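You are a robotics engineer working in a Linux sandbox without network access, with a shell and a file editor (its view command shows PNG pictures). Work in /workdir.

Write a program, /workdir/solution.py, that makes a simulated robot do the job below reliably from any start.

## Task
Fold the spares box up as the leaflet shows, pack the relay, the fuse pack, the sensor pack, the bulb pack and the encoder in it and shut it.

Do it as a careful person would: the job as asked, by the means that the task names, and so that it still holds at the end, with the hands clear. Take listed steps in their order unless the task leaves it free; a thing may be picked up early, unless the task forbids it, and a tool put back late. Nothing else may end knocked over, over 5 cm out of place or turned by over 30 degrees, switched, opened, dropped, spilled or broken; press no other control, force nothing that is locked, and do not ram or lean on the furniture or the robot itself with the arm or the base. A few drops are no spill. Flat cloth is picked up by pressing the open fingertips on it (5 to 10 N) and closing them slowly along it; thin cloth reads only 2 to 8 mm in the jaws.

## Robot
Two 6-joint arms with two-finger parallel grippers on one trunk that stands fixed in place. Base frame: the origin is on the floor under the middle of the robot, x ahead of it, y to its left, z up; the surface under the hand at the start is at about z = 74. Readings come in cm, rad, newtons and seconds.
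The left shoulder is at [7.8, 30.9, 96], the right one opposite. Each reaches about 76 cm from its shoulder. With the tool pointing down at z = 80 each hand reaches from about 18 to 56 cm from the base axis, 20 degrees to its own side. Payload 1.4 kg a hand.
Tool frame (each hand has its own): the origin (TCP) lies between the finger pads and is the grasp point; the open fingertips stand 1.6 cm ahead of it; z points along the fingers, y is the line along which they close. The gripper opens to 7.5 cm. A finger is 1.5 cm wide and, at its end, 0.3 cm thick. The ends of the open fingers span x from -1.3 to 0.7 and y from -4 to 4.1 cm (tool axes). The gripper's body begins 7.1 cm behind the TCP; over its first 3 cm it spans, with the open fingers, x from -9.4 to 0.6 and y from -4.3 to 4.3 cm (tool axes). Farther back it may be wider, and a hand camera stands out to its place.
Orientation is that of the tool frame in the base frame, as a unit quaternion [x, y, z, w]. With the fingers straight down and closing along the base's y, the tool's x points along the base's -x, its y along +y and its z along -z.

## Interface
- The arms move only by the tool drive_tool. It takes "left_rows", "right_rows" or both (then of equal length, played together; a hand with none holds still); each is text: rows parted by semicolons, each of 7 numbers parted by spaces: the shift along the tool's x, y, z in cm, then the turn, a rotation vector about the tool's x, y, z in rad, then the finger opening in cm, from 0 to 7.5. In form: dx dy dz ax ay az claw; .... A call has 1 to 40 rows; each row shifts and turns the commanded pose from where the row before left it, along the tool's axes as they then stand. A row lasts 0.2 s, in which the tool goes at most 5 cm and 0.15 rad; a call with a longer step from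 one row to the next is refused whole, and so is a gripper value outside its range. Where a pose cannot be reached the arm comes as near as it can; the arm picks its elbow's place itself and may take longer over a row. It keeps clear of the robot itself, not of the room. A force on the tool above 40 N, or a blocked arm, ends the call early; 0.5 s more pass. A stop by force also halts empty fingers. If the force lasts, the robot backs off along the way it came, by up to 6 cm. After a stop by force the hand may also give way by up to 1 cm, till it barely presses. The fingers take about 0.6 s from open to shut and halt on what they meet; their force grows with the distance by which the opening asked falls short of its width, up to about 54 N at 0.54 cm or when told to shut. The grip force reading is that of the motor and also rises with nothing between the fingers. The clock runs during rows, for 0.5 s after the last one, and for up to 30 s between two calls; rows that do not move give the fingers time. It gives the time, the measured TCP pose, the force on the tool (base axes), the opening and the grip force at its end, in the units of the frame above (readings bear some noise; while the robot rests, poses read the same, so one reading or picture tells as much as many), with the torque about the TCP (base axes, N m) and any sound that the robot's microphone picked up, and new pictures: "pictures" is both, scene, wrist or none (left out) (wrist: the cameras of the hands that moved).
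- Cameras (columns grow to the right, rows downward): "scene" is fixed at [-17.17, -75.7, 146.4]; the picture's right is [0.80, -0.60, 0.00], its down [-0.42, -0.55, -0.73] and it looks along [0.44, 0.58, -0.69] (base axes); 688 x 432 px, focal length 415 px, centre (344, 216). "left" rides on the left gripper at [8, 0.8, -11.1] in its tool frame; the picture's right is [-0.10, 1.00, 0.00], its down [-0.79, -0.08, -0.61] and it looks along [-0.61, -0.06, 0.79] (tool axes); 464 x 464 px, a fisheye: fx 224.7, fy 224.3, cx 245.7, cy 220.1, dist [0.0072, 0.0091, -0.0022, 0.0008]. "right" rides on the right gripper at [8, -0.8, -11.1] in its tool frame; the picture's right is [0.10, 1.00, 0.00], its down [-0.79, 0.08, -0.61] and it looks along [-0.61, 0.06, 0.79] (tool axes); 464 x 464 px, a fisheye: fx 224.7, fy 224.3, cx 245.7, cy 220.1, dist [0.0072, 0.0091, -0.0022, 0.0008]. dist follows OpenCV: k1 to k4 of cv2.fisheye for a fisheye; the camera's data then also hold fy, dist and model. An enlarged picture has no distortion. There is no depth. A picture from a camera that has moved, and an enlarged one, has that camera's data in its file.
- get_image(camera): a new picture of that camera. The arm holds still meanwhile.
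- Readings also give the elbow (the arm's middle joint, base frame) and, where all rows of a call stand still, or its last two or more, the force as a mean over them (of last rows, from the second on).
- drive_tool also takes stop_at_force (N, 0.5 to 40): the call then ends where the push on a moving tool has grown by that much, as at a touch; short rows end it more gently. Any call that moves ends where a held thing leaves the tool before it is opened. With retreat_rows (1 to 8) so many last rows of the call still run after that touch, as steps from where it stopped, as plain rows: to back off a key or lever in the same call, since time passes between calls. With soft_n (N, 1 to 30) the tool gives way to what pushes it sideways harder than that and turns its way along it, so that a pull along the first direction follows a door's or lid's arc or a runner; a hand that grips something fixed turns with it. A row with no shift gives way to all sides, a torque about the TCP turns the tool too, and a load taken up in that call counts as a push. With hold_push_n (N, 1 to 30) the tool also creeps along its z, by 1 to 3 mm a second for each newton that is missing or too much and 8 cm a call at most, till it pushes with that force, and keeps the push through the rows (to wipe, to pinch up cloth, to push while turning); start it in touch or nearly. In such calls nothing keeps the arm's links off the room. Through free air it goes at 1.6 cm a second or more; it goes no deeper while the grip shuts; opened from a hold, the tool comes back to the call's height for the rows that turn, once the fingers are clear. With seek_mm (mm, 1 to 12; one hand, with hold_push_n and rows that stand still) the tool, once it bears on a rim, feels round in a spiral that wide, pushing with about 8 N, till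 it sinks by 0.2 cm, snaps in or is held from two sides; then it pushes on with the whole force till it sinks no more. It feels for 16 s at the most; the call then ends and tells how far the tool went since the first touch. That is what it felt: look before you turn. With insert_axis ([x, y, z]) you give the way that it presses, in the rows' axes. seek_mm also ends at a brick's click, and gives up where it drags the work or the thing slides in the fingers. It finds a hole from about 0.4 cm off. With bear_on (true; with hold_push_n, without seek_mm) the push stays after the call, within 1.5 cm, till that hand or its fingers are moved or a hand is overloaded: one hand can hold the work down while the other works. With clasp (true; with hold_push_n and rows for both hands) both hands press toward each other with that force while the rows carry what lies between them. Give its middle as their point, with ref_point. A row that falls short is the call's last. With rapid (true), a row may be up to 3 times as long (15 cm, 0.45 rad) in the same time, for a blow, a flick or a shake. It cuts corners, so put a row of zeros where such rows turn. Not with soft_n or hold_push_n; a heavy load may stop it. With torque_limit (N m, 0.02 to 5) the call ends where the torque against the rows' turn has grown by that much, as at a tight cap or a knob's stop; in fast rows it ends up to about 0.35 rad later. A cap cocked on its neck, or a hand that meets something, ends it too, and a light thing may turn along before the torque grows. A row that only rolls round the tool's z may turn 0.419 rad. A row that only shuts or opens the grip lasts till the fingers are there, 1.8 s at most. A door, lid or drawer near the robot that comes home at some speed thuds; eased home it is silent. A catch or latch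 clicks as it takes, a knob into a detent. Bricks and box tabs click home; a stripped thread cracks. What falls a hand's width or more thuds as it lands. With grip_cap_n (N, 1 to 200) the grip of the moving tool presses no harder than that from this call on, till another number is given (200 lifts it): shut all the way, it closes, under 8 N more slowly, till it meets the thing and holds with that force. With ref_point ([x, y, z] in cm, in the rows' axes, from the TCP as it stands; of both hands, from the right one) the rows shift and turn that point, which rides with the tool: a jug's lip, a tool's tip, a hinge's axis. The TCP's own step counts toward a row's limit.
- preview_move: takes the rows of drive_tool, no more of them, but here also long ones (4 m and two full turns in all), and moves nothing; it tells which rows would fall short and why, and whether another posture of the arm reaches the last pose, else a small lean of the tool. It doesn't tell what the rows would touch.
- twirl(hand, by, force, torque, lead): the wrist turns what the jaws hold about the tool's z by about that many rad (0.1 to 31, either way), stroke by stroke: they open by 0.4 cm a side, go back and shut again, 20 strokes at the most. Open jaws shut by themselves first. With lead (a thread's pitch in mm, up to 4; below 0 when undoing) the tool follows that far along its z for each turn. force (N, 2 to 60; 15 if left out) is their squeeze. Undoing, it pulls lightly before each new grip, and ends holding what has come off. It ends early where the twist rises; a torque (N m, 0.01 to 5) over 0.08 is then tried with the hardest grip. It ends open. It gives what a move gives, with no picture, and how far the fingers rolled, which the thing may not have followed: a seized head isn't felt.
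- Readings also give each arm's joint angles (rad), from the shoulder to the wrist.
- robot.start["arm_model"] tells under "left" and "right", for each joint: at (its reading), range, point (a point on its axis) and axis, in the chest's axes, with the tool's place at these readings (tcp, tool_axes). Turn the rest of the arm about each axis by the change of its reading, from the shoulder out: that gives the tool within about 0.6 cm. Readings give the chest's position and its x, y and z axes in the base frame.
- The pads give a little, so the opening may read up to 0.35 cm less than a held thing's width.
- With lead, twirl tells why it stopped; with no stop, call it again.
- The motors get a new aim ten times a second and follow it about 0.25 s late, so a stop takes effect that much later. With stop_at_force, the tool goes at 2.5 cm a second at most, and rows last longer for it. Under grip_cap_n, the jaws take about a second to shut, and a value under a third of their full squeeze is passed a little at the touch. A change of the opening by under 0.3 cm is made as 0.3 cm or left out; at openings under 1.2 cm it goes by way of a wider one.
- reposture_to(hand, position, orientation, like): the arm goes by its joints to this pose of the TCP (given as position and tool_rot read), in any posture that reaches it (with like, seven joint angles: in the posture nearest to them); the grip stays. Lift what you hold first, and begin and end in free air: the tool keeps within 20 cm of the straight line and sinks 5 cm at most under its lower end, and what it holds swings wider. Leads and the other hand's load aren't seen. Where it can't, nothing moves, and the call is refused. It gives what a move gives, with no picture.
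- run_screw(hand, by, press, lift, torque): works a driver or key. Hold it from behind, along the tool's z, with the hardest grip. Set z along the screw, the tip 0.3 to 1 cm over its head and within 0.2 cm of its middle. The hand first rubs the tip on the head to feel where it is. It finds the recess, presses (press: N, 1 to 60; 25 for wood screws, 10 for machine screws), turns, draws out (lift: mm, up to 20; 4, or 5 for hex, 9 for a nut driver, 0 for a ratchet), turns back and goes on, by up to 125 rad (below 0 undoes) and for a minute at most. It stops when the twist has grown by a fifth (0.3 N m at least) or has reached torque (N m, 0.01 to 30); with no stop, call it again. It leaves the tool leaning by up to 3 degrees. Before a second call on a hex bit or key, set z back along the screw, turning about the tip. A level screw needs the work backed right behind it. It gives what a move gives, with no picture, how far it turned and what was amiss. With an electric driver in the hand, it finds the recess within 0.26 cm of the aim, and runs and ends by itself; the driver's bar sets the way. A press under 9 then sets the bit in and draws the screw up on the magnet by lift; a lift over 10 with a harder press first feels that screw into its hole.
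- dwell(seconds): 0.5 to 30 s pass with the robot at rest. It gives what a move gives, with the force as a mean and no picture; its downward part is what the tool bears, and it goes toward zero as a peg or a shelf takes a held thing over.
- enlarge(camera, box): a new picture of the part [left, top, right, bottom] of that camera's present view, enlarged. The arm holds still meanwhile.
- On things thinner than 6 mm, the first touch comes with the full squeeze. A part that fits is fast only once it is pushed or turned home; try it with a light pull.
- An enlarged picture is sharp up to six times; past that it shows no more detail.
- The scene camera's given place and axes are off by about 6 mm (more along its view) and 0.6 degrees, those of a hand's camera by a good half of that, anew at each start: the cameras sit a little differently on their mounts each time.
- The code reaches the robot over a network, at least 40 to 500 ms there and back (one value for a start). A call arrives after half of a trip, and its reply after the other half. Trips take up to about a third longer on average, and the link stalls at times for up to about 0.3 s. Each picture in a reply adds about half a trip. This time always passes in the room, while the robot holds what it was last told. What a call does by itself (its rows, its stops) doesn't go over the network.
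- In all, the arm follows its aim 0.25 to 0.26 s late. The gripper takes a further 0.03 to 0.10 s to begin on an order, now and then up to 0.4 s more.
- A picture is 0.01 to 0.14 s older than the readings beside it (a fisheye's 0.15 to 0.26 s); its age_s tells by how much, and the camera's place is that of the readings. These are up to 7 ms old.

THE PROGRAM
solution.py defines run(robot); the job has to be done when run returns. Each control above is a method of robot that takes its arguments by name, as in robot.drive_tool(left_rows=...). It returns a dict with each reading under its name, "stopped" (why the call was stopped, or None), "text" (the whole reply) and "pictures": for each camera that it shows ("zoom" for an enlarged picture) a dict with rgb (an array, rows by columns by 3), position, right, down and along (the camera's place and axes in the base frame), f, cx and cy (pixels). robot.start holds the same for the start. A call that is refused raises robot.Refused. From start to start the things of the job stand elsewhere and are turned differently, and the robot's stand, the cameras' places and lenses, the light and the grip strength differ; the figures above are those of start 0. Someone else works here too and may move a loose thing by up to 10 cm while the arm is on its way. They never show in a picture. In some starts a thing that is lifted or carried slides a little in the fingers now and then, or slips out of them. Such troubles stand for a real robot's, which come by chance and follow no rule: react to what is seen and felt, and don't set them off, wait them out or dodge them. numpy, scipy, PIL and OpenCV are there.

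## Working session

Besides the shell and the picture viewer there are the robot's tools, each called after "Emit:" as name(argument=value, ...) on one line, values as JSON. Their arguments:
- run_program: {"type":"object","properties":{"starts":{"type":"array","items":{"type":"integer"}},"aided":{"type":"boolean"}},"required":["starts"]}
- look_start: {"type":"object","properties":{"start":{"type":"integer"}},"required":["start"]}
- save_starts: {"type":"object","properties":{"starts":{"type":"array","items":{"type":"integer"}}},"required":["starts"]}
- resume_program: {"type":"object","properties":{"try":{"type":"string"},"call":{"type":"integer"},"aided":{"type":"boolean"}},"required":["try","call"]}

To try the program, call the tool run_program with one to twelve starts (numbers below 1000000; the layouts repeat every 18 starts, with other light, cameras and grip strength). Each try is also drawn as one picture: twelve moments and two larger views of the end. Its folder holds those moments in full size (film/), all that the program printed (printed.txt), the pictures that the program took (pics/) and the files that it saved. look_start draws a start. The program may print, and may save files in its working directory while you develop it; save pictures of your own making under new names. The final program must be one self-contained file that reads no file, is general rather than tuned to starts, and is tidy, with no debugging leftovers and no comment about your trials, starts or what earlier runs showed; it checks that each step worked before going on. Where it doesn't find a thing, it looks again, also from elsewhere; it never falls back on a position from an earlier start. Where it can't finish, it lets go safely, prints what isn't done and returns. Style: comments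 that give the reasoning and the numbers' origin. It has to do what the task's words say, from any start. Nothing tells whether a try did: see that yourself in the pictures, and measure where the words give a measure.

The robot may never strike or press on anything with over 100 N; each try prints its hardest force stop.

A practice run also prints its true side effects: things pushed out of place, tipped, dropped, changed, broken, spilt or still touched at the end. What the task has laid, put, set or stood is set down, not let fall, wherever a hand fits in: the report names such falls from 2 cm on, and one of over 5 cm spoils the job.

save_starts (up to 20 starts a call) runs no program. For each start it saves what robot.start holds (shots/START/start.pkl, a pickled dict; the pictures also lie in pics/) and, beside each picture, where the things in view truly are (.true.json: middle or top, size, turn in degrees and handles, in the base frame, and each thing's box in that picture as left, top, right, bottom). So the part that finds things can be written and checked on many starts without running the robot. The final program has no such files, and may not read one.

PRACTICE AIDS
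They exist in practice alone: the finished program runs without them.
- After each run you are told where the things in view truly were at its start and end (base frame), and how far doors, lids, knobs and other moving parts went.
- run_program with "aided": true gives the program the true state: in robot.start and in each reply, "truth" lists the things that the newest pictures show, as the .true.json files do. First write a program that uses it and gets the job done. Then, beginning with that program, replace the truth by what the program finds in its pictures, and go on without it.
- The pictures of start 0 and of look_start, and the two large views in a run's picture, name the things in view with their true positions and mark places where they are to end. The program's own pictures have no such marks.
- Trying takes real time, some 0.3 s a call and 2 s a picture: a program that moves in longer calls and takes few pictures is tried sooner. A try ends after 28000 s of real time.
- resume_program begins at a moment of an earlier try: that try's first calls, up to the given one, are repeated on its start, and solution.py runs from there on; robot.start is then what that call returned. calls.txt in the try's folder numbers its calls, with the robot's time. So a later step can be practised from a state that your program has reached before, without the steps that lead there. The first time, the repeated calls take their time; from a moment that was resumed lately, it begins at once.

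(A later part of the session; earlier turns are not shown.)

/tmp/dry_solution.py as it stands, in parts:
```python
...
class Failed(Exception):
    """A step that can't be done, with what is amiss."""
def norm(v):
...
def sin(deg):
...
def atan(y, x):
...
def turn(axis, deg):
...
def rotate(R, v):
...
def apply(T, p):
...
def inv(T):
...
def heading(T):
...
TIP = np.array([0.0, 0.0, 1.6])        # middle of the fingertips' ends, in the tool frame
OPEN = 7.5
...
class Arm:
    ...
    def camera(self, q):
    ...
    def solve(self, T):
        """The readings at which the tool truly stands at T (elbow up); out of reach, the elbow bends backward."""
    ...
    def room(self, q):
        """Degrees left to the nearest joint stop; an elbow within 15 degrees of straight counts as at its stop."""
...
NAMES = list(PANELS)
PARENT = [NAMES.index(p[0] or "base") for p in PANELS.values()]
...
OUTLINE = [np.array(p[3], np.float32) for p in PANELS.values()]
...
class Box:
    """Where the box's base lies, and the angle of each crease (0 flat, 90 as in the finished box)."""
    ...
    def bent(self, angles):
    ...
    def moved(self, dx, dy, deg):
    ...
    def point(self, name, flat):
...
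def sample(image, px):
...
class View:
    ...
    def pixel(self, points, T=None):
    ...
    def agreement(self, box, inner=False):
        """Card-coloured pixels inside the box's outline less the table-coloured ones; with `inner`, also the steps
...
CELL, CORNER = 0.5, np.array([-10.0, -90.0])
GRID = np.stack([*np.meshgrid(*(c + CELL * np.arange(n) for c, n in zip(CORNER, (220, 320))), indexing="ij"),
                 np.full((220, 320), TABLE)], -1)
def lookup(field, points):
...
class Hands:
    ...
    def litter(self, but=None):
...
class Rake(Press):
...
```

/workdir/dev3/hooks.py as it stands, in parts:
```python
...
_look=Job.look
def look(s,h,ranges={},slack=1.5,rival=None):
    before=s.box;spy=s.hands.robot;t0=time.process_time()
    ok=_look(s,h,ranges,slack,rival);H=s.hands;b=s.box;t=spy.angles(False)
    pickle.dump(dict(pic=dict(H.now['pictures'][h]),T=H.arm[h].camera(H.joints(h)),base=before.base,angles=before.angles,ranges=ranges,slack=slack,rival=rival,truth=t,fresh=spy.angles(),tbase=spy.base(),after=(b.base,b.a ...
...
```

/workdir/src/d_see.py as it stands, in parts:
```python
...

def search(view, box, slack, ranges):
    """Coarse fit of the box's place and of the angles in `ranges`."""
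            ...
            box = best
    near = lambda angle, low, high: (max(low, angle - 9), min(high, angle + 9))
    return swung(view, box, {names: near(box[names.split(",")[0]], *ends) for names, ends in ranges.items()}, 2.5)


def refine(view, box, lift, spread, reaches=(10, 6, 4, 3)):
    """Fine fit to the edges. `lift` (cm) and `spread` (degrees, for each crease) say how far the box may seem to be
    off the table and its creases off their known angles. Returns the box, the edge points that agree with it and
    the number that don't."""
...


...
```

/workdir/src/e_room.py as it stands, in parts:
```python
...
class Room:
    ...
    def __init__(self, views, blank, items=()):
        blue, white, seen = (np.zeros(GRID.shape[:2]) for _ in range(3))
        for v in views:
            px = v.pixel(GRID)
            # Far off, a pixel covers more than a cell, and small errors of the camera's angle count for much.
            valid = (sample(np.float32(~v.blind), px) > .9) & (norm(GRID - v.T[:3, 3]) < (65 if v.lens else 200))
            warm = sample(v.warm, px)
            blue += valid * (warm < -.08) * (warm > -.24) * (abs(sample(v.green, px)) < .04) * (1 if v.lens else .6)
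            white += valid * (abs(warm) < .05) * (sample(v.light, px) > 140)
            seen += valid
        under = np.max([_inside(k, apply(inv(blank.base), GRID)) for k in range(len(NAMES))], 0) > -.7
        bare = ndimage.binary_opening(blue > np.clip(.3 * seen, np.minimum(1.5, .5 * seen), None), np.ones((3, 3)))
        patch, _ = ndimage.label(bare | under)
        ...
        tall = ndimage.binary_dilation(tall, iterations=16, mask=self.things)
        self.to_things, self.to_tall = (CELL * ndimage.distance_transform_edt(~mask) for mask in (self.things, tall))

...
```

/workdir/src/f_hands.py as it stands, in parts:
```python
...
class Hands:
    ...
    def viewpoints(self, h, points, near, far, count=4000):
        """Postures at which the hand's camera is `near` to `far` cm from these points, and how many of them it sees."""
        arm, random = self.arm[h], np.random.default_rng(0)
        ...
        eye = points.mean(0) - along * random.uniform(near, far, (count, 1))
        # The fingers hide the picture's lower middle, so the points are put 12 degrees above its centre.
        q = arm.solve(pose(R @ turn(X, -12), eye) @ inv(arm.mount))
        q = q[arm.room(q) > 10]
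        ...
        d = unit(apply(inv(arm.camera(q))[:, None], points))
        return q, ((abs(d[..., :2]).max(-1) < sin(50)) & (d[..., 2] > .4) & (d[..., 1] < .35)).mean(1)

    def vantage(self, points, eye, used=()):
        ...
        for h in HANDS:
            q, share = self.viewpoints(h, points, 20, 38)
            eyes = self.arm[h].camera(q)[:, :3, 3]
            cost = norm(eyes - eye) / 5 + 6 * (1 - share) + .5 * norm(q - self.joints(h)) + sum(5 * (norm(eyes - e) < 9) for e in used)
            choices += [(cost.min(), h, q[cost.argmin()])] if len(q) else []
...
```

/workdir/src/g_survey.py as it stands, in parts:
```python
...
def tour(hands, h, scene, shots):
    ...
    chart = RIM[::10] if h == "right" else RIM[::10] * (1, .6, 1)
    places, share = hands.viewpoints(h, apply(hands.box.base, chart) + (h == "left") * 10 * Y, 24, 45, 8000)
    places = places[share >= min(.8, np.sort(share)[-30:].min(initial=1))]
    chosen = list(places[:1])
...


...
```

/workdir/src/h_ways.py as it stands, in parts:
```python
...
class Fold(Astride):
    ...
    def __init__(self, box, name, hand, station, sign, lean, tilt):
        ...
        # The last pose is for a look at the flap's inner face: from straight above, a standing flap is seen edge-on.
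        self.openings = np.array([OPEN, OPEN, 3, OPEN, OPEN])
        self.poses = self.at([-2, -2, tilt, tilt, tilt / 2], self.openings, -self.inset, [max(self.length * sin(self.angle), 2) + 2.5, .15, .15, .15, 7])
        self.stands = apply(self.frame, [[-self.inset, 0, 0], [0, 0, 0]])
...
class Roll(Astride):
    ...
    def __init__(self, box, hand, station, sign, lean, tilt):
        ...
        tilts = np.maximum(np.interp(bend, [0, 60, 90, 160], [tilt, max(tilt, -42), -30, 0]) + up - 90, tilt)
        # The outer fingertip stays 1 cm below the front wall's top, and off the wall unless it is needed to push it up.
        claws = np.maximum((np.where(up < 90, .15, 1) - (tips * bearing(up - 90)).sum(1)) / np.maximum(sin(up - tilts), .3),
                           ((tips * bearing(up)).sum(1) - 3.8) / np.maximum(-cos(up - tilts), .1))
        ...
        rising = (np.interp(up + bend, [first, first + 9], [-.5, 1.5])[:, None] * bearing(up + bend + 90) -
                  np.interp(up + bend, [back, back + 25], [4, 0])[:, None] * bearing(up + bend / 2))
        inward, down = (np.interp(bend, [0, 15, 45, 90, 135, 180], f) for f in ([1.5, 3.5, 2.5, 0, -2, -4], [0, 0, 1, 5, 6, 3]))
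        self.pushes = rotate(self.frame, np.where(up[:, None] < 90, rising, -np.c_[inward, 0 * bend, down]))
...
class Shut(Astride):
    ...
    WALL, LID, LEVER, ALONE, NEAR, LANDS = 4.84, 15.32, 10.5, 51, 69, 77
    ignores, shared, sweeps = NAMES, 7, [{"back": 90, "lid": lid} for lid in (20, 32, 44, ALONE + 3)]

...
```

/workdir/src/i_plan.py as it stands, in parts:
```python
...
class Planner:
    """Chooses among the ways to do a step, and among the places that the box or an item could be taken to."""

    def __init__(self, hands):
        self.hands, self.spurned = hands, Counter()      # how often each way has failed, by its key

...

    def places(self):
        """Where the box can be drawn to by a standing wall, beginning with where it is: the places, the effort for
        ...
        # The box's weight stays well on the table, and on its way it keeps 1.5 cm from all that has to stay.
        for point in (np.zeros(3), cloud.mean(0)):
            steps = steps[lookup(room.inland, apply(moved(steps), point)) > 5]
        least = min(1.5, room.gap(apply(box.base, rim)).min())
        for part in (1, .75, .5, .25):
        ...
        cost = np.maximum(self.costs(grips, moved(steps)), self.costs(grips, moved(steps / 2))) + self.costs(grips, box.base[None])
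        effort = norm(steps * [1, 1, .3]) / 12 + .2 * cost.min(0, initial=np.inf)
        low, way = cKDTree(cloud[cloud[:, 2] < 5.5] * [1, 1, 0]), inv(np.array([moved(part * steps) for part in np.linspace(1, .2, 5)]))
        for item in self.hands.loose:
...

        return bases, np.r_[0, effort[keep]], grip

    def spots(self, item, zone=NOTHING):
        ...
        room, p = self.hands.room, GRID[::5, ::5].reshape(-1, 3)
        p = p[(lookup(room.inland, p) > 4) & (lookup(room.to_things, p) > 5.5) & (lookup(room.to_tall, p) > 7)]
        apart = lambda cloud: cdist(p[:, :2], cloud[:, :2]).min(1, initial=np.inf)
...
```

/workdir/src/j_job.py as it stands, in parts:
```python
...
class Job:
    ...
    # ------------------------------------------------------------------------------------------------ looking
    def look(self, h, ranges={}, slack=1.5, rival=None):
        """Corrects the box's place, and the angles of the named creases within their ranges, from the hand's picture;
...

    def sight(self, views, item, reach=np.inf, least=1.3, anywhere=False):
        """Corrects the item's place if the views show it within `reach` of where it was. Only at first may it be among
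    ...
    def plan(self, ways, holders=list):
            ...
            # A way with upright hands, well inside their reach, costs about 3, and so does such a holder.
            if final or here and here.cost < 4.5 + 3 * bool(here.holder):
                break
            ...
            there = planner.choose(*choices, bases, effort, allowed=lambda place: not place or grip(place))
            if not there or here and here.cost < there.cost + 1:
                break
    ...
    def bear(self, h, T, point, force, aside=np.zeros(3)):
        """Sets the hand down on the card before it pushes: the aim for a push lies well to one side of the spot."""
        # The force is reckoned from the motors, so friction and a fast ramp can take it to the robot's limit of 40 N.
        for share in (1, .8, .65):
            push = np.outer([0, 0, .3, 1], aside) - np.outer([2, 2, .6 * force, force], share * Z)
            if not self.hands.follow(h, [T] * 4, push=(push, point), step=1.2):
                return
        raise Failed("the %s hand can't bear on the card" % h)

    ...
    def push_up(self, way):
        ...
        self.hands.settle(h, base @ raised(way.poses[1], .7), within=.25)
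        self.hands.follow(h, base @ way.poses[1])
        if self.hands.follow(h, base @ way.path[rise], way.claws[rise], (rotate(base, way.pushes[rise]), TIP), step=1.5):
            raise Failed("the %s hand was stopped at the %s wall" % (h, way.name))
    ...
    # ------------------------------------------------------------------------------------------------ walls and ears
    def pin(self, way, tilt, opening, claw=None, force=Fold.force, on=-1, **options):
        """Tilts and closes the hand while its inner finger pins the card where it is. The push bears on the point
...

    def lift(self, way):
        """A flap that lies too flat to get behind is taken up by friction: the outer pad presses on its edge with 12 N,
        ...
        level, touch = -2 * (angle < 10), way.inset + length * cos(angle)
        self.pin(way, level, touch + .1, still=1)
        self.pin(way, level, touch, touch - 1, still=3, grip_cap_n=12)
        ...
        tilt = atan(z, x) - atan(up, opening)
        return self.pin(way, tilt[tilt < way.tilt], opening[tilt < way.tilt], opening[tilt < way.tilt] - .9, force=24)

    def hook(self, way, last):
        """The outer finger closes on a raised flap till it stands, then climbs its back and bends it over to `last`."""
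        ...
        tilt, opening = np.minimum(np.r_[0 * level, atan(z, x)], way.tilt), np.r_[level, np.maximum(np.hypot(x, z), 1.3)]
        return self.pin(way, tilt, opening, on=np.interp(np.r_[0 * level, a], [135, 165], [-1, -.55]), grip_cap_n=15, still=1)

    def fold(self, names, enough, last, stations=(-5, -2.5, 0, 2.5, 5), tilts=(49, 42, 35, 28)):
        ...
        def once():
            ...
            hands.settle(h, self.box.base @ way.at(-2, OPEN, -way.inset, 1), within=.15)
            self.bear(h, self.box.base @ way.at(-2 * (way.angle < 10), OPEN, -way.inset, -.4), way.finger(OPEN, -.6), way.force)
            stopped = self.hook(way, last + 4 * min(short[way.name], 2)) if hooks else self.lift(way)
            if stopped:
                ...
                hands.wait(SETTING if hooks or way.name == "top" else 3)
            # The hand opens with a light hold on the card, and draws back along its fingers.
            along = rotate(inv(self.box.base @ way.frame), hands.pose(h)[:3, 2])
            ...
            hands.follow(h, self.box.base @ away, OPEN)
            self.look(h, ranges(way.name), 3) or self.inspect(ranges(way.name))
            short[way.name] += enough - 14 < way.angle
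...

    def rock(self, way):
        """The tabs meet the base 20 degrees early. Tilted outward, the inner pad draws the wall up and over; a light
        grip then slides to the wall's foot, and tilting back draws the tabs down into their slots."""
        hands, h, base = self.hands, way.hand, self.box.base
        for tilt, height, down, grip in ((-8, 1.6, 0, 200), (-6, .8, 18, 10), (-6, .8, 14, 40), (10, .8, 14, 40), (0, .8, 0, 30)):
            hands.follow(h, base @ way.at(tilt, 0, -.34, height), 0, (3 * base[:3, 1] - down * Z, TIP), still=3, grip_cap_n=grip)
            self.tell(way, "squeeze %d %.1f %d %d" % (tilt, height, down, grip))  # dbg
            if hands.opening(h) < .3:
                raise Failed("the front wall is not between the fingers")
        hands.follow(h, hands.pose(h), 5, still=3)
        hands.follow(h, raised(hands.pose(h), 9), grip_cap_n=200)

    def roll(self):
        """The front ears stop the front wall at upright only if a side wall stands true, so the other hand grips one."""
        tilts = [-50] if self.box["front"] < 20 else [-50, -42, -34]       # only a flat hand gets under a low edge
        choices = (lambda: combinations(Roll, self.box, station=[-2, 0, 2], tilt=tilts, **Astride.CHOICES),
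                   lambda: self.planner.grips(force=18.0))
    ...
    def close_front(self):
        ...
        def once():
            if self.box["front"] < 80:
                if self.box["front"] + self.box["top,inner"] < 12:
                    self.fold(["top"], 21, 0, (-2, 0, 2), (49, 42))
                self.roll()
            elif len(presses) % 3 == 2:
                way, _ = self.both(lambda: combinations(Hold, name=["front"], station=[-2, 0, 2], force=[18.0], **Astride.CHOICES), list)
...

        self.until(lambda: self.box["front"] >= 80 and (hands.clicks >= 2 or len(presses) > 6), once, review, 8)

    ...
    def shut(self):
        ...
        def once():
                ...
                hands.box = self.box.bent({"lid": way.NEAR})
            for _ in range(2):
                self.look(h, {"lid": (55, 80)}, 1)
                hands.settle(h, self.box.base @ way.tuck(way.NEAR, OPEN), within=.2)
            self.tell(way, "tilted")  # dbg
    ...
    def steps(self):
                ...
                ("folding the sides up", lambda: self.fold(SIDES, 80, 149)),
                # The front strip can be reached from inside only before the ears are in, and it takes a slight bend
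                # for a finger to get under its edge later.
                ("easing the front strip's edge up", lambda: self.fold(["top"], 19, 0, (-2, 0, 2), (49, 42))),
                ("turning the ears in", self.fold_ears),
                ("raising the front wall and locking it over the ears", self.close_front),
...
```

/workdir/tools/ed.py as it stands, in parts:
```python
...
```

```bash
cd /workdir/tools && export OMP_NUM_THREADS=1 OPENBLAS_NUM_THREADS=1 && python3 - <<'E'
from ed import *
between('e_room.py','        blue, white, seen = (np.zeros','        under = np.max(','''        blue, white, seen = (np.zeros(GRID.shape[:2]) for _ in range(3))
        for v in views:
            px = v.pixel(GRID)
            # Far off, a pixel covers more than a cell, and small errors of the camera's angle count for much.
            valid = (sample(np.float32(~v.blind), px) > .9) & (norm(GRID - v.T[:3, 3]) < (65 if v.lens else 200))
            # Dark metal mirrors the table, so it is bluish too: up to 0.12 by this measure, the table 0.17, in shade as well.
            warm, light = sample(v.warm, px), sample(v.light, px)
            blue += valid * (warm * (light + 20) < -.135 * light) * (warm > -.24) * (abs(sample(v.green, px)) < .04) * (1 if v.lens else .6)
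            white += valid * (abs(warm) < .05) * (light > 140)
            seen += valid
''')
sub('e_room.py','''        self.to_things, self.to_tall = (CELL * ndimage.distance_transform_edt(~mask) for mask in (self.things, tall))''',
'''        # Items are set down only where several pictures agree that nothing lies.
        doubt = self.things | ndimage.binary_opening((blue < 2.5) & ~under, np.ones((3, 3)))
        self.to_things, self.to_tall, self.to_doubt = (CELL * ndimage.distance_transform_edt(~mask) for mask in (self.things, tall, doubt))''')
sub('i_plan.py','(lookup(room.to_things, p) > 5.5) &','(lookup(room.to_things, p) > 5.5) & (lookup(room.to_doubt, p) > 4) &')
E
cat > t2.py <<'E'
from ck import *
from multiprocessing import Pool
def one(s):
    job,V=survey_views('047_start%d'%s);H=job.hands;H.room=Room(V,H.box,H.loose);im=room_picture(H,None).copy()
    g,_=job.planner.spots(H.loose[0]);c=np.round((g[:,:2,3]-CORNER)/CELL).astype(int);im[219-c[:,0],319-c[:,1]]=255
    T=truth0(s);off=None
    for n,p in (('heat sink',(25.1,37)),('processor fan',(25.1,26)),('processor',(36.1,23.2))):
        if n in T: off=np.array(T[n]['centre'][:2])-p
    return im[30:190,20:300],s,len(g)//8,[float(lookup(H.room.to_things,off+p)) for p in ((25.1,37),(25.1,26),(36.1,23.2),(47.8,23.2))] if off is not None else None
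R=Pool(2).map(one,[0,2,5,7,9,10,12,13,14,15,16,17]);print([r[1:] for r in R])
sheet([r[0][...,::-1] for r in R],4,'/workdir/pics/a.png')
E
python3 t2.py
```

```text
[(0, 23, [0.5, 0.0, 0.0, 0.0]), (2, 35, [0.0, 0.0, 0.0, 0.0]), (5, 40, [0.0, 0.0, 0.0, 0.0]), (7, 45, [0.0, 0.5, 0.0, 0.0]), (9, 40, [0.0, 0.0, 0.0, 0.0]), (10, 58, [0.0, 0.0, 0.0, 0.0]), (12, 38, [0.0, 0.0, 0.0, 0.0]), (13, 37, [0.0, 0.0, 0.0, 0.0]), (14, 112, [2.0, 0.0, 0.0, 0.0]), (15, 104, [1.5, 0.0, 0.0, 0.0]), (16, 101, [0.0, 0.0, 0.0, 0.0]), (17, 39, [0.0, 0.0, 0.0, 0.0])]
```

View /workdir/pics/a.png

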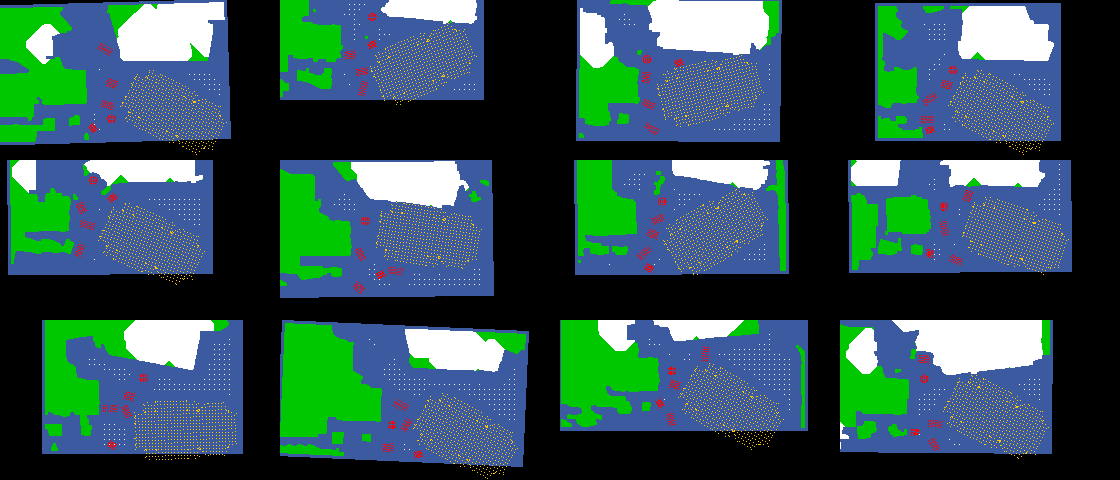

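```bash
cd /workdir/tools && export OMP_NUM_THREADS=1 OPENBLAS_NUM_THREADS=1 && python3 - <<'E'
from ed import *
sub('e_room.py','''            # Dark metal mirrors the table, so it is bluish too: up to 0.12 by this measure, the table 0.17, in shade as well.
            warm, light = sample(v.warm, px), sample(v.light, px)
            blue += valid * (warm * (light + 20) < -.135 * light) * (warm > -.24) *''','''            # The table's warmth is -0.15, or down to -0.09 in glare. Dark metal mirrors it, and gets to -0.10.
            warm, light = sample(v.warm, px), sample(v.light, px)
            blue += valid * (warm < np.interp(light, [30, 70, 85, 105], [-.08, -.105, -.11, -.08])) * (warm > -.24) *''')
E
python3 t2.py; cp /workdir/pics/a.png /workdir/pics/maps.png; cat > t3.py <<'E'
from lk import *
from multiprocessing import Pool
import os
def one(f):
    r,n=f.split('/')[3],f[-7:-4];d=pickle.load(open(f,'rb'))
    if not d['ranges']: return []
    d,v=load(r,n);b=Box(*d['after']);out=[]
    if np.allclose(b.base,d['base']): return []
    for names,(lo,hi) in d['ranges'].items():
        ns=names.split(',');a=b[ns[0]]
        if d['rival'] and b['front']>80 and 'front' in d['ranges']: continue
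        alts=[x for x in np.linspace(lo,hi,int((hi-lo)/6)+2) if abs(x-a)*len(ns)>25]
        if not alts or not all(k in d['truth'] for k in ns): continue
        m=v.agreement(b,True)-max(v.agreement(b.bent(dict.fromkeys(ns,x)),True) for x in alts)
        out.append((r[9:],n,names,round(b[names]),round(sum(d['truth'][k] for k in ns)),all(k in d['fresh'] for k in ns),round(m)))
    return out
R=sum(Pool(2).map(one,sorted(glob.glob('/workdir/runs/047_*/look_*.pkl'))),[]);pickle.dump(R,open('/tmp/t3.pkl','wb'))
for kind in ('side','ear','top','front','wing','flap','back'):
    S=[r for r in R if r[2].split(',')[0].split(' ')[-1]==kind];good=np.array([r[6] for r in S if abs(r[3]-r[4])<=12]);bad=[r for r in S if abs(r[3]-r[4])>12]
    print(kind,len(good),np.percentile(good,[0,3,10,50]).round() if len(good) else '', 'BAD',[(r[0],r[1],r[3],r[4],'' if r[5] else '?',r[6]) for r in bad][:12])
E
python3 t3.py | tr -d "'" | cut -c1-420
```

```text
[(0, 23, [0.5, 0.0, 0.0, 0.0]), (2, 51, [0.0, 0.0, 0.0, 0.0]), (5, 54, [0.0, 0.0, 0.0, 0.0]), (7, 54, [0.0, 0.0, 0.0, 0.0]), (9, 53, [0.0, 0.0, 0.0, 0.0]), (10, 79, [0.0, 0.0, 0.0, 0.0]), (12, 59, [0.0, 0.0, 0.0, 0.0]), (13, 43, [0.0, 0.0, 0.0, 0.0]), (14, 116, [2.1213203435596424, 0.0, 0.0, 0.0]), (15, 110, [1.5, 0.0, 0.0, 0.0]), (16, 115, [0.0, 0.0, 0.0, 0.0]), (17, 40, [0.0, 0.0, 0.0, 0.0])]
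side 114 [ 145.  309.  589. 3518.] BAD [(0, 106, 55, 0, , -92)]
ear 169 [  0.  89. 179. 663.] BAD [(0, 314, 51, 1, , 14), (0, 399, 92, 1, , 13), (0, 526, 14, 1, , 236), (10, 367, 95, 0, , 32), (13, 170, 95, -1, , 4), (16, 280, 95, -1, , 28), (16, 280, 95, 1, , 27), (17, 179, 12, 85, , 0), (17, 181, 10, 85, , 0), (2, 191, 90, 0, , 0), (2, 213, 95, 80, , 0), (5, 384, 38, -1, , 7)]
top 36 [ -46.   -0.  125. 1010.] BAD [(15, 341, 41, 113, , -421), (15, 379, 53, 83, , 859), (15, 534, 48, 101, , 509), (16, 332, 3, 47, , 1877), (16, 368, 73, 86, , 2882), (16, 405, 1, 84, , 5837), (16, 447, 31, 91, , 3502), (16, 481, 25, 92, , 4309), (16, 514, 25, 92, , 4755), (16, 544, 1, 91, , 5921), (17, 764, 100, 86, , 345), (2, 368, 1, 79, , 7061)]
front 28 [ 858.  973. 1051. 2060.] BAD [(16, 332, 42, 1, , 1011), (16, 368, 20, 0, , 4328), (16, 405, 62, 0, , 7053), (16, 447, 53, 1, , 7337), (16, 481, 57, 1, , 8239), (16, 514, 57, 1, , 8407), (16, 544, 63, 1, , 9877), (2, 368, 64, 1, , 4589), (2, 400, 14, 1, , 3933), (2, 407, 27, 1, , 4289), (2, 460, 40, 0, , 5514), (2, 497, 63, 1, , 7338)]
wing 9 [ 280.  365.  564. 1718.] BAD []
flap 2 [2252. 2281. 2350. 2742.] BAD []
back 1 [4169. 4169. 4169. 4169.] BAD []
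```

```bash
cd /workdir/tools && export OMP_NUM_THREADS=1 OPENBLAS_NUM_THREADS=1 && python3 - <<'E'
from ed import *
# viewpoints
sub('f_hands.py','''"""Postures at which the hand's camera is `near` to `far` cm from these points, and how many of them it sees."""''',
 '''"""Postures at which the hand's camera is `near` to `far` cm from these points, and how well it sees each:
        1 above the fingertips, 0.4 lower down, where the fingers hide half of the picture, 0 outside it."""''')
sub('f_hands.py','''        # The fingers hide the picture's lower middle, so the points are put 12 degrees above its centre.
        q = arm.solve(pose(R @ turn(X, -12), eye) @ inv(arm.mount))''','''        q = arm.solve(pose(R @ turn(X, -random.uniform(8, 30, count)), eye) @ inv(arm.mount))''')
sub('f_hands.py','''((abs(d[..., :2]).max(-1) < sin(50)) & (d[..., 2] > .4) & (d[..., 1] < .35)).mean(1)''',
 '''((abs(d[..., :2]).max(-1) < sin(50)) & (d[..., 2] > .4) & (d[..., 1] < .35)) * np.where(d[..., 1] < -.17, 1, .4)''')
sub('f_hands.py','''            q, share = self.viewpoints(h, points, 20, 38)''','''            q, shown = self.viewpoints(h, points, 20, 38)''')
sub('f_hands.py','6 * (1 - share) + .5','10 * (1 - shown.mean(1)) + .5')
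sub('g_survey.py','''    places, share = hands.viewpoints(h, apply(hands.box.base, chart) + (h == "left") * 10 * Y, 24, 45, 8000)
''','''    places, shown = hands.viewpoints(h, apply(hands.box.base, chart) + (h == "left") * 10 * Y, 24, 45, 8000)
    share = (shown > 0).mean(1)
''')
sub('f_hands.py','''        for _ in range(2):
            self.resync(h)
            way, free''','''        if claw < self.claw[h] - 3:        # fingers that are to be shut need less room on the way, too
            self.play(h, self.aim[h], claw)
        for _ in range(2):
            self.resync(h)
            way, free''')
# decisiveness
sub('d_see.py','''def search(view''','''def decided(view, box, ranges):
    """Whether each of these creases fits clearly better as it is than at any angle that is 25 degrees or more away.
    One that is hidden or seen edge-on fits alike at many; 60 is what a strip of card 8 pixels square counts for."""
    others = [box.bent(dict.fromkeys(names.split(","), a)) for names, ends in ranges.items()
              for a in np.linspace(*ends, 14) if abs(a * len(names.split(",")) - box[names]) > 25]
    return view.agreement(box, True) > 60 + max((view.agreement(other, True) for other in others), default=-np.inf)


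def search(view''')
between('d_see.py','    near = lambda angle, low, high','\n\ndef refine','    return swung(view, box, ranges, 3)\n')
between('j_job.py','    def look(self','    def sight(','''    def look(self, h, ranges={}, slack=1.5, rival=None, sure=True):
        """Corrects the box's place, and the angles of the named creases within their ranges, from the hand's picture;
        or takes the angles of `rival`, if they fit better. Returns the view if the box's edges agree with the result
        and, if it has to be `sure`, with no other."""
        view = self.hands.picture(h)
        for slack, least in ((slack, 25), (10, 50)):       # somebody may have moved the box by 10 cm
            box, free = search(view, self.box, slack, ranges), ranges
            if rival:
                other = search(view, self.box.bent(rival), slack, {})
                box, free = max((box, free), (other, {}), key=lambda fit: view.agreement(fit[0], True))
            # Creases that were never touched are flat; the others, and the ears of a standing wall, may have given a little.
            touched = abs(box.angles) + np.isin(NAMES, EARS) * box.angles[PARENT] > 1
            box, points, bad = refine(view, box, .1, np.where(np.isin(NAMES, ",".join(free).split(",")), 20, np.where(touched, 2, .01)))
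            if points and len(points[0]) > least + bad:
                if sure and not decided(view, box, free):
                    return None
                self.hands.box = box
                return view
        return None

    def inspect(self, ranges={}, rival=None, eye=(0, 2, 27)):
        """Looks at the box from a viewpoint near `eye`, and from others if that shows nothing for sure."""
        used, points = [], apply(self.box.base, [(x, y, 3) for x in (-11, 11) for y in (-11, 0, 14)])
        for names, ends in ranges.items():                 # the panels in question count most, wherever they may stand
            name = names.split(",")[-1]
            corners = np.insert(OUTLINE[NAMES.index(name)], 2, 0, 1)
            points = np.vstack([points] + [self.box.bent(dict.fromkeys(names.split(","), a)).point(name, corners) for a in ends])
        for sure in (True, True, False, False):
            h = self.hands.vantage(points, apply(self.box.base, eye), used)
            view = h and self.look(h, ranges, 3, rival, sure)
            if view:
                return self.notice(view)
            used += [self.hands.arm[h].camera(self.hands.joints(h))[:3, 3]] if h else []
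            if not sure:
                ranges = {**{n: (40, 93) for n in SIDES if 40 < self.box[n] and self.box["front"] < 80}, **ranges}
        raise Failed("the box can't be made out")

''')
# weight over the table
sub('i_plan.py','''    def places(self):''','''    def footing(self, bases):
        """How far the box's base and its centre of weight are from the table's edge, were it at these places."""
        box = self.hands.box
        return np.min([lookup(self.hands.room.inland, apply(bases, p)) for p in (np.zeros(3), apply(inv(box.base), box.cloud().mean(0)))], 0)

    def places(self):''')
sub('i_plan.py','''        for point in (np.zeros(3), cloud.mean(0)):
            steps = steps[lookup(room.inland, apply(moved(steps), point)) > 5]
''','''        steps = steps[self.footing(moved(steps)) > 6]
''')
sub('i_plan.py','''+ .2 * cost.min(0, initial=np.inf)
''','''+ .2 * cost.min(0, initial=np.inf) + .4 * np.maximum(9 - self.footing(moved(steps)), 0)
''')
sub('i_plan.py','return bases, np.r_[0, effort[keep]], grip','return bases, np.r_[0 if self.footing(box.base) > self.FOOTING else np.inf, effort[keep]], grip')
sub('i_plan.py','''could be taken to."""

''','''could be taken to."""
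    FOOTING = 4.5                      # a step may shift the box by some cm, so its weight keeps this far from the table's edge

''')
sub('j_job.py','''            if final or here and here.cost < 4.5 + 3 * bool(here.holder):''','''            safe = here and planner.footing(self.box.base) > planner.FOOTING
            if final or safe and here.cost < 4.5 + 3 * bool(here.holder):''')
sub('j_job.py','if not there or here and here.cost < there.cost + 1:','if not there or safe and here.cost < there.cost + 1:')
# fold
sub('h_ways.py','''        self.openings = np.array([OPEN, OPEN, 3, OPEN, OPEN])
        self.poses = self.at([-2, -2, tilt, tilt, tilt / 2], self.openings, -self.inset, [max(self.length * sin(self.angle), 2) + 2.5, .15, .15, .15, 7])''',
'''        self.openings, over = np.array([OPEN, OPEN, 6, 3, OPEN, OPEN]), max(self.length * sin(self.angle), 2) + 2.5
        self.poses = self.at([-2, -2, tilt / 2, tilt, tilt, tilt / 2], self.openings, -self.inset, [over, .15, .15, .15, .15, 7])''')
sub('j_job.py','''aim for a push lies well to one side of the spot."""''','''aim for a push lies well to one side of the spot.
        Returns the force that it bears with."""''')
sub('j_job.py','''step=1.2):
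                return
''','''step=1.2):
                return share * force
''')
sub('j_job.py','def pin(self, way, tilt, opening, claw=None, force=Fold.force, on=-1, **options):','def pin(self, way, force, tilt, opening, claw=None, on=-1, **options):')
sub('j_job.py','def lift(self, way):','def lift(self, way, force):')
sub('j_job.py','self.pin(way, level, touch','self.pin(way, force, level, touch')
sub('j_job.py','return self.pin(way, tilt[tilt < way.tilt], opening[tilt < way.tilt], opening[tilt < way.tilt] - .9, force=24)','return self.pin(way, min(force, 24), tilt[tilt < way.tilt], opening[tilt < way.tilt], opening[tilt < way.tilt] - .9)')
sub('j_job.py','def hook(self, way, last):','def hook(self, way, force, last):')
sub('j_job.py','return self.pin(way, tilt, opening, on=','return self.pin(way, force, tilt, opening, on=')
sub('j_job.py','''            self.bear(h, self.box.base @ way.at(-2 * (way.angle < 10), OPEN, -way.inset, -.4), way.finger(OPEN, -.6), way.force)
            stopped = self.hook(way, last + 4 * min(short[way.name], 2)) if hooks else self.lift(way)''',
'''            force = self.bear(h, self.box.base @ way.at(-2 * (way.angle < 10), OPEN, -way.inset, -.4), way.finger(OPEN, -.6), way.force)
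            stopped = self.hook(way, force, last + 4 * min(short[way.name], 2)) if hooks else self.lift(way, force)''')
between('j_job.py','            # The hand opens with a light hold','            self.look(h, ranges(way.name), 3)','''            # The hand opens with a light hold on the card, and rises straight off it so as not to drag it along.
            along = rotate(inv(self.box.base @ way.frame), hands.pose(h)[:3, 2])
            tilt = atan(along[0], -along[2])
            if not stopped:
                self.pin(way, 10, tilt, np.linspace(hands.opening(h), OPEN, 4)[1:])
            away = [*way.at([tilt, tilt, tilt, tilt / 2], OPEN, -way.inset, [.15, 1.5, 3, 7]), way.poses[-1] if hooks else way.at(-2, OPEN, -way.inset, 7)]
            hands.follow(h, self.box.base @ away, OPEN)
''')
sub('j_job.py','''                # The front strip can be reached from inside only before the ears are in, and it takes a slight bend
                # for a finger to get under its edge later.
                ("easing the front strip's edge up", lambda: self.fold(["top"], 19, 0, (-2, 0, 2), (49, 42))),
''','')
sub('j_job.py','''                if self.box["front"] + self.box["top,inner"] < 12:
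                    self.fold(["top"], 21, 0, (-2, 0, 2), (49, 42))''','''                if self.box["front"] + self.box["top,inner"] < 19:     # a slight bend lets a finger under the strip's edge
                    self.fold(["top"], 23, 0, (-1, 0, 1), (49, 42))''')
# roll
sub('h_ways.py','''        # The outer fingertip stays 1 cm below the front wall's top, and off the wall unless it is needed to push it up.
        claws = np.maximum((np.where(up < 90, .15, 1) - (tips''','''        # The outer fingertip stays 1 cm below the front wall's top. Once the push on the strip is downward, it has to
        # hold that wall against the ears, or the strip would come to lie on them.
        claws = np.maximum((np.where(up < 90, .15, np.interp(bend, [55, 90], [1, .15])) - (tips''')
sub('h_ways.py','''[4, 0])[:, None] * bearing(up + bend / 2))
        inward, down = (np.interp(bend, [0, 15, 45, 90, 135, 180], f) for f in ([1.5, 3.5, 2.5, 0, -2, -4], [0, 0, 1, 5, 6, 3]))''',
'''[4, 0])[:, None] * bearing(up + bend / 2) +
                  np.interp(first, [45, 90], [0, 3.5]) * bearing(up + 90))
        self.touch = 3 * (edge[0, 2] < 2.6)                # under a low edge, the finger slides along the table
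        inward, down = (np.interp(bend, [0, 15, 45, 90, 135, 180], f) for f in ([1.5, 3.5, 2.5, 3, 2.5, 1.5], [0, 0, 1, 5, 6, 4]))''')
sub('h_ways.py','''    ignores, shared, sweeps = NAMES, 7,''','''    ignores, shared, touch, sweeps = NAMES, 7, 0,''')
sub('j_job.py','''        self.hands.follow(h, base @ way.poses[1])
        if self.hands.follow(h, base @ way.path[rise], way.claws[rise], (rotate(base, way.pushes[rise]), TIP), step=1.5):''',
'''        push = rotate(base, way.pushes[rise])
        self.hands.follow(h, base @ way.poses[1], push=(-way.touch * Z, way.points[0]), still=1)
        self.hands.follow(h, base @ way.path[0], way.claws[0], (push[0] - way.touch * Z, way.points[0]), step=1.5, still=1)
        if way.name == "front": self.tell(way, "under")  # dbg
        if self.hands.follow(h, base @ way.path[rise], way.claws[rise], (push, TIP), step=1.5):''')
between('j_job.py','    def rock(self','        hands.follow(h, hands.pose(h), 5, still=3)','''    def rock(self, way):
        """The tabs meet the base 20 degrees early. Tilted outward, the inner pad draws the wall up and over. Upright
        again, so that it does not jam, a light grip then slides to the wall's foot and drags the tabs into their slots."""
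        hands, h, base = self.hands, way.hand, self.box.base

        def squeeze(tilt, height, down, grip):
            hands.follow(h, base @ way.at(tilt, 0, -.34, height), 0, (3 * base[:3, 1] - down * Z, TIP), step=2, still=3, grip_cap_n=grip)
            self.tell(way, "squeeze %d %.1f %d %d" % (tilt, height, down, grip))  # dbg
            if hands.opening(h) < .3:
                raise Failed("the front wall is not between the fingers")

        for stage in ((-8, 1.6, 0, 200), (0, 1.6, 0, 200), (0, .5, 20, 10), (0, .5, 20, 6), (0, .5, 14, 40), (8, .5, 14, 40)):
            if hands.clicks < 2:
                squeeze(*stage)
        squeeze(0, .8, 0, 20)
''')
sub('j_job.py','elif len(presses) % 3 == 2:','elif len(presses) % 2 == 0:')
sub('j_job.py','len(presses) > 6','len(presses) > 5')
E
sed -i 's/def look(s,h,ranges={},slack=1.5,rival=None):/def look(s,h,ranges={},slack=1.5,rival=None,sure=True):/; s/ok=_look(s,h,ranges,slack,rival)/ok=_look(s,h,ranges,slack,rival,sure)/' ../dev3/hooks.py; grep -n "look\|RUNS\|s1" dry.py | cut -c1-170
```

```text
10:    s=int(run.split('start')[1]);new=glob.glob(f'/workdir/runs/{run}/ck_*_s1.pkl')
58:    def look(h,ranges={},slack=1.5,rival=None):
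60:    job.look=look;job.notice=lambda v:None;job.sight=lambda *a,**k:True
89:    runs=sys.argv[1:] or i2.RUNS
```

```bash
cd /workdir/tools && export OMP_NUM_THREADS=1 OPENBLAS_NUM_THREADS=1 && cat > t4.py <<'E'
from ck import *
for run in ('047_start15','047_start7','047_start0','047_start5'):
    job,V=survey_views(run);H=job.hands;H.room=Room(V,H.box,H.loose);P=job.planner
    item=min(H.loose,key=lambda i:i.T[0,3]);print(run,item.name,item.T[:2,3],round(heading(item.T)),'things',lookup(H.room.to_things,item.T[:3,3]))
    for free in (0,1):
        if free: H.box=H.box.moved(30,-30,0);H.loose=[item]
        grips=P.carries(item);turns=pose(turn(Z,np.array([0,180,18,-18,162,198.])));c=P.costs(grips,item.T@turns,3)
        g=sorted([(round(P.gap(grips[w],item.T@turns[b],H.litter(item),H.box),1),grips[w].key[1:],b) for w,b in zip(*np.nonzero(np.isfinite(c)))],reverse=True)
        print('  carry',len(g),[(float(a),b,int(c)) for a,b,c in g[:2]])
        out=[]
        for sh in (9*X,):
            sh=rotate(inv(item.T),sh)
            ways=P.ranked(combinations(Rake,H.arm,item,sh,**{**Rake.CHOICES,'lean':[-40,-20,0,25,45]}),item.T,2)
            g=sorted([(round(float(P.gap(w,item.T,H.litter(item),H.box)),1),w.key[1:]) for w in ways],reverse=True);print('  rake',len(g),g[:3])
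E
python3 t4.py | tr -d "'"
```

```text
047_start15 relay [17.52 -9.46] -74 things 24.86463351831271
  carry 52 [(-0.7, (right, 1, -40, 1.6), 4), (-0.8, (right, 1, -40, 3), 4)]
  rake 8 [(-0.7, (right, -20, 32, 0)), (-0.9, (right, -20, 32, 90)), (-0.9, (right, -20, 32, 45))]
  carry 52 [(-0.7, (right, 1, -40, 1.6), 4), (-0.8, (right, 1, -40, 3), 4)]
  rake 8 [(-0.7, (right, -20, 32, 0)), (-0.9, (right, -20, 32, 90)), (-0.9, (right, -20, 32, 45))]
047_start7 relay [19.75 14.74] -78 things 4.272001872658765
  carry 40 [(-0.0, (left, 1, -40, 1.6), 4), (-0.3, (left, 1, -40, 1.6), 1)]
  rake 16 [(1.6, (left, -20, -32, 45)), (1.4, (left, 0, -32, 45)), (1.4, (left, -20, -32, 0))]
  carry 40 [(-0.0, (left, 1, -40, 1.6), 4), (-0.3, (left, 1, -40, 1.6), 1)]
  rake 16 [(1.6, (left, -20, -32, 45)), (1.4, (left, 0, -32, 45)), (1.4, (left, -20, -32, 0))]
047_start0 relay [20.7  13.28] 28 things 3.5355339059327378
  carry 62 [(0.2, (left, 0, -30, 1.6), 4), (0.0, (left, 0, -30, 3), 4)]
  rake 15 [(2.4, (left, -20, -32, 45)), (2.0, (left, -20, -16, 45)), (1.8, (left, 0, -32, 45))]
  carry 62 [(0.2, (left, 0, -30, 1.6), 4), (-0.0, (right, 1, -30, 3), 2)]
  rake 15 [(2.4, (left, -20, -32, 45)), (2.0, (left, -20, -16, 45)), (1.8, (left, 0, -32, 45))]
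047_start5 sensor pack [20.36 13.86] 58 things 11.40175425099138
  carry 20 [(-0.2, (left, 0, -40, 1.6), 4), (-0.3, (left, 0, -30, 3), 4)]
  rake 16 [(1.1, (left, -20, -32, 0)), (0.9, (left, -20, -16, 0)), (0.8, (left, 0, -32, 45))]
  carry 20 [(-0.2, (left, 0, -40, 3), 4), (-0.2, (left, 0, -40, 1.6), 4)]
  rake 16 [(2.0, (left, 0, -32, 45)), (1.7, (left, -20, -16, 45)), (1.6, (left, -20, -32, -45))]
```

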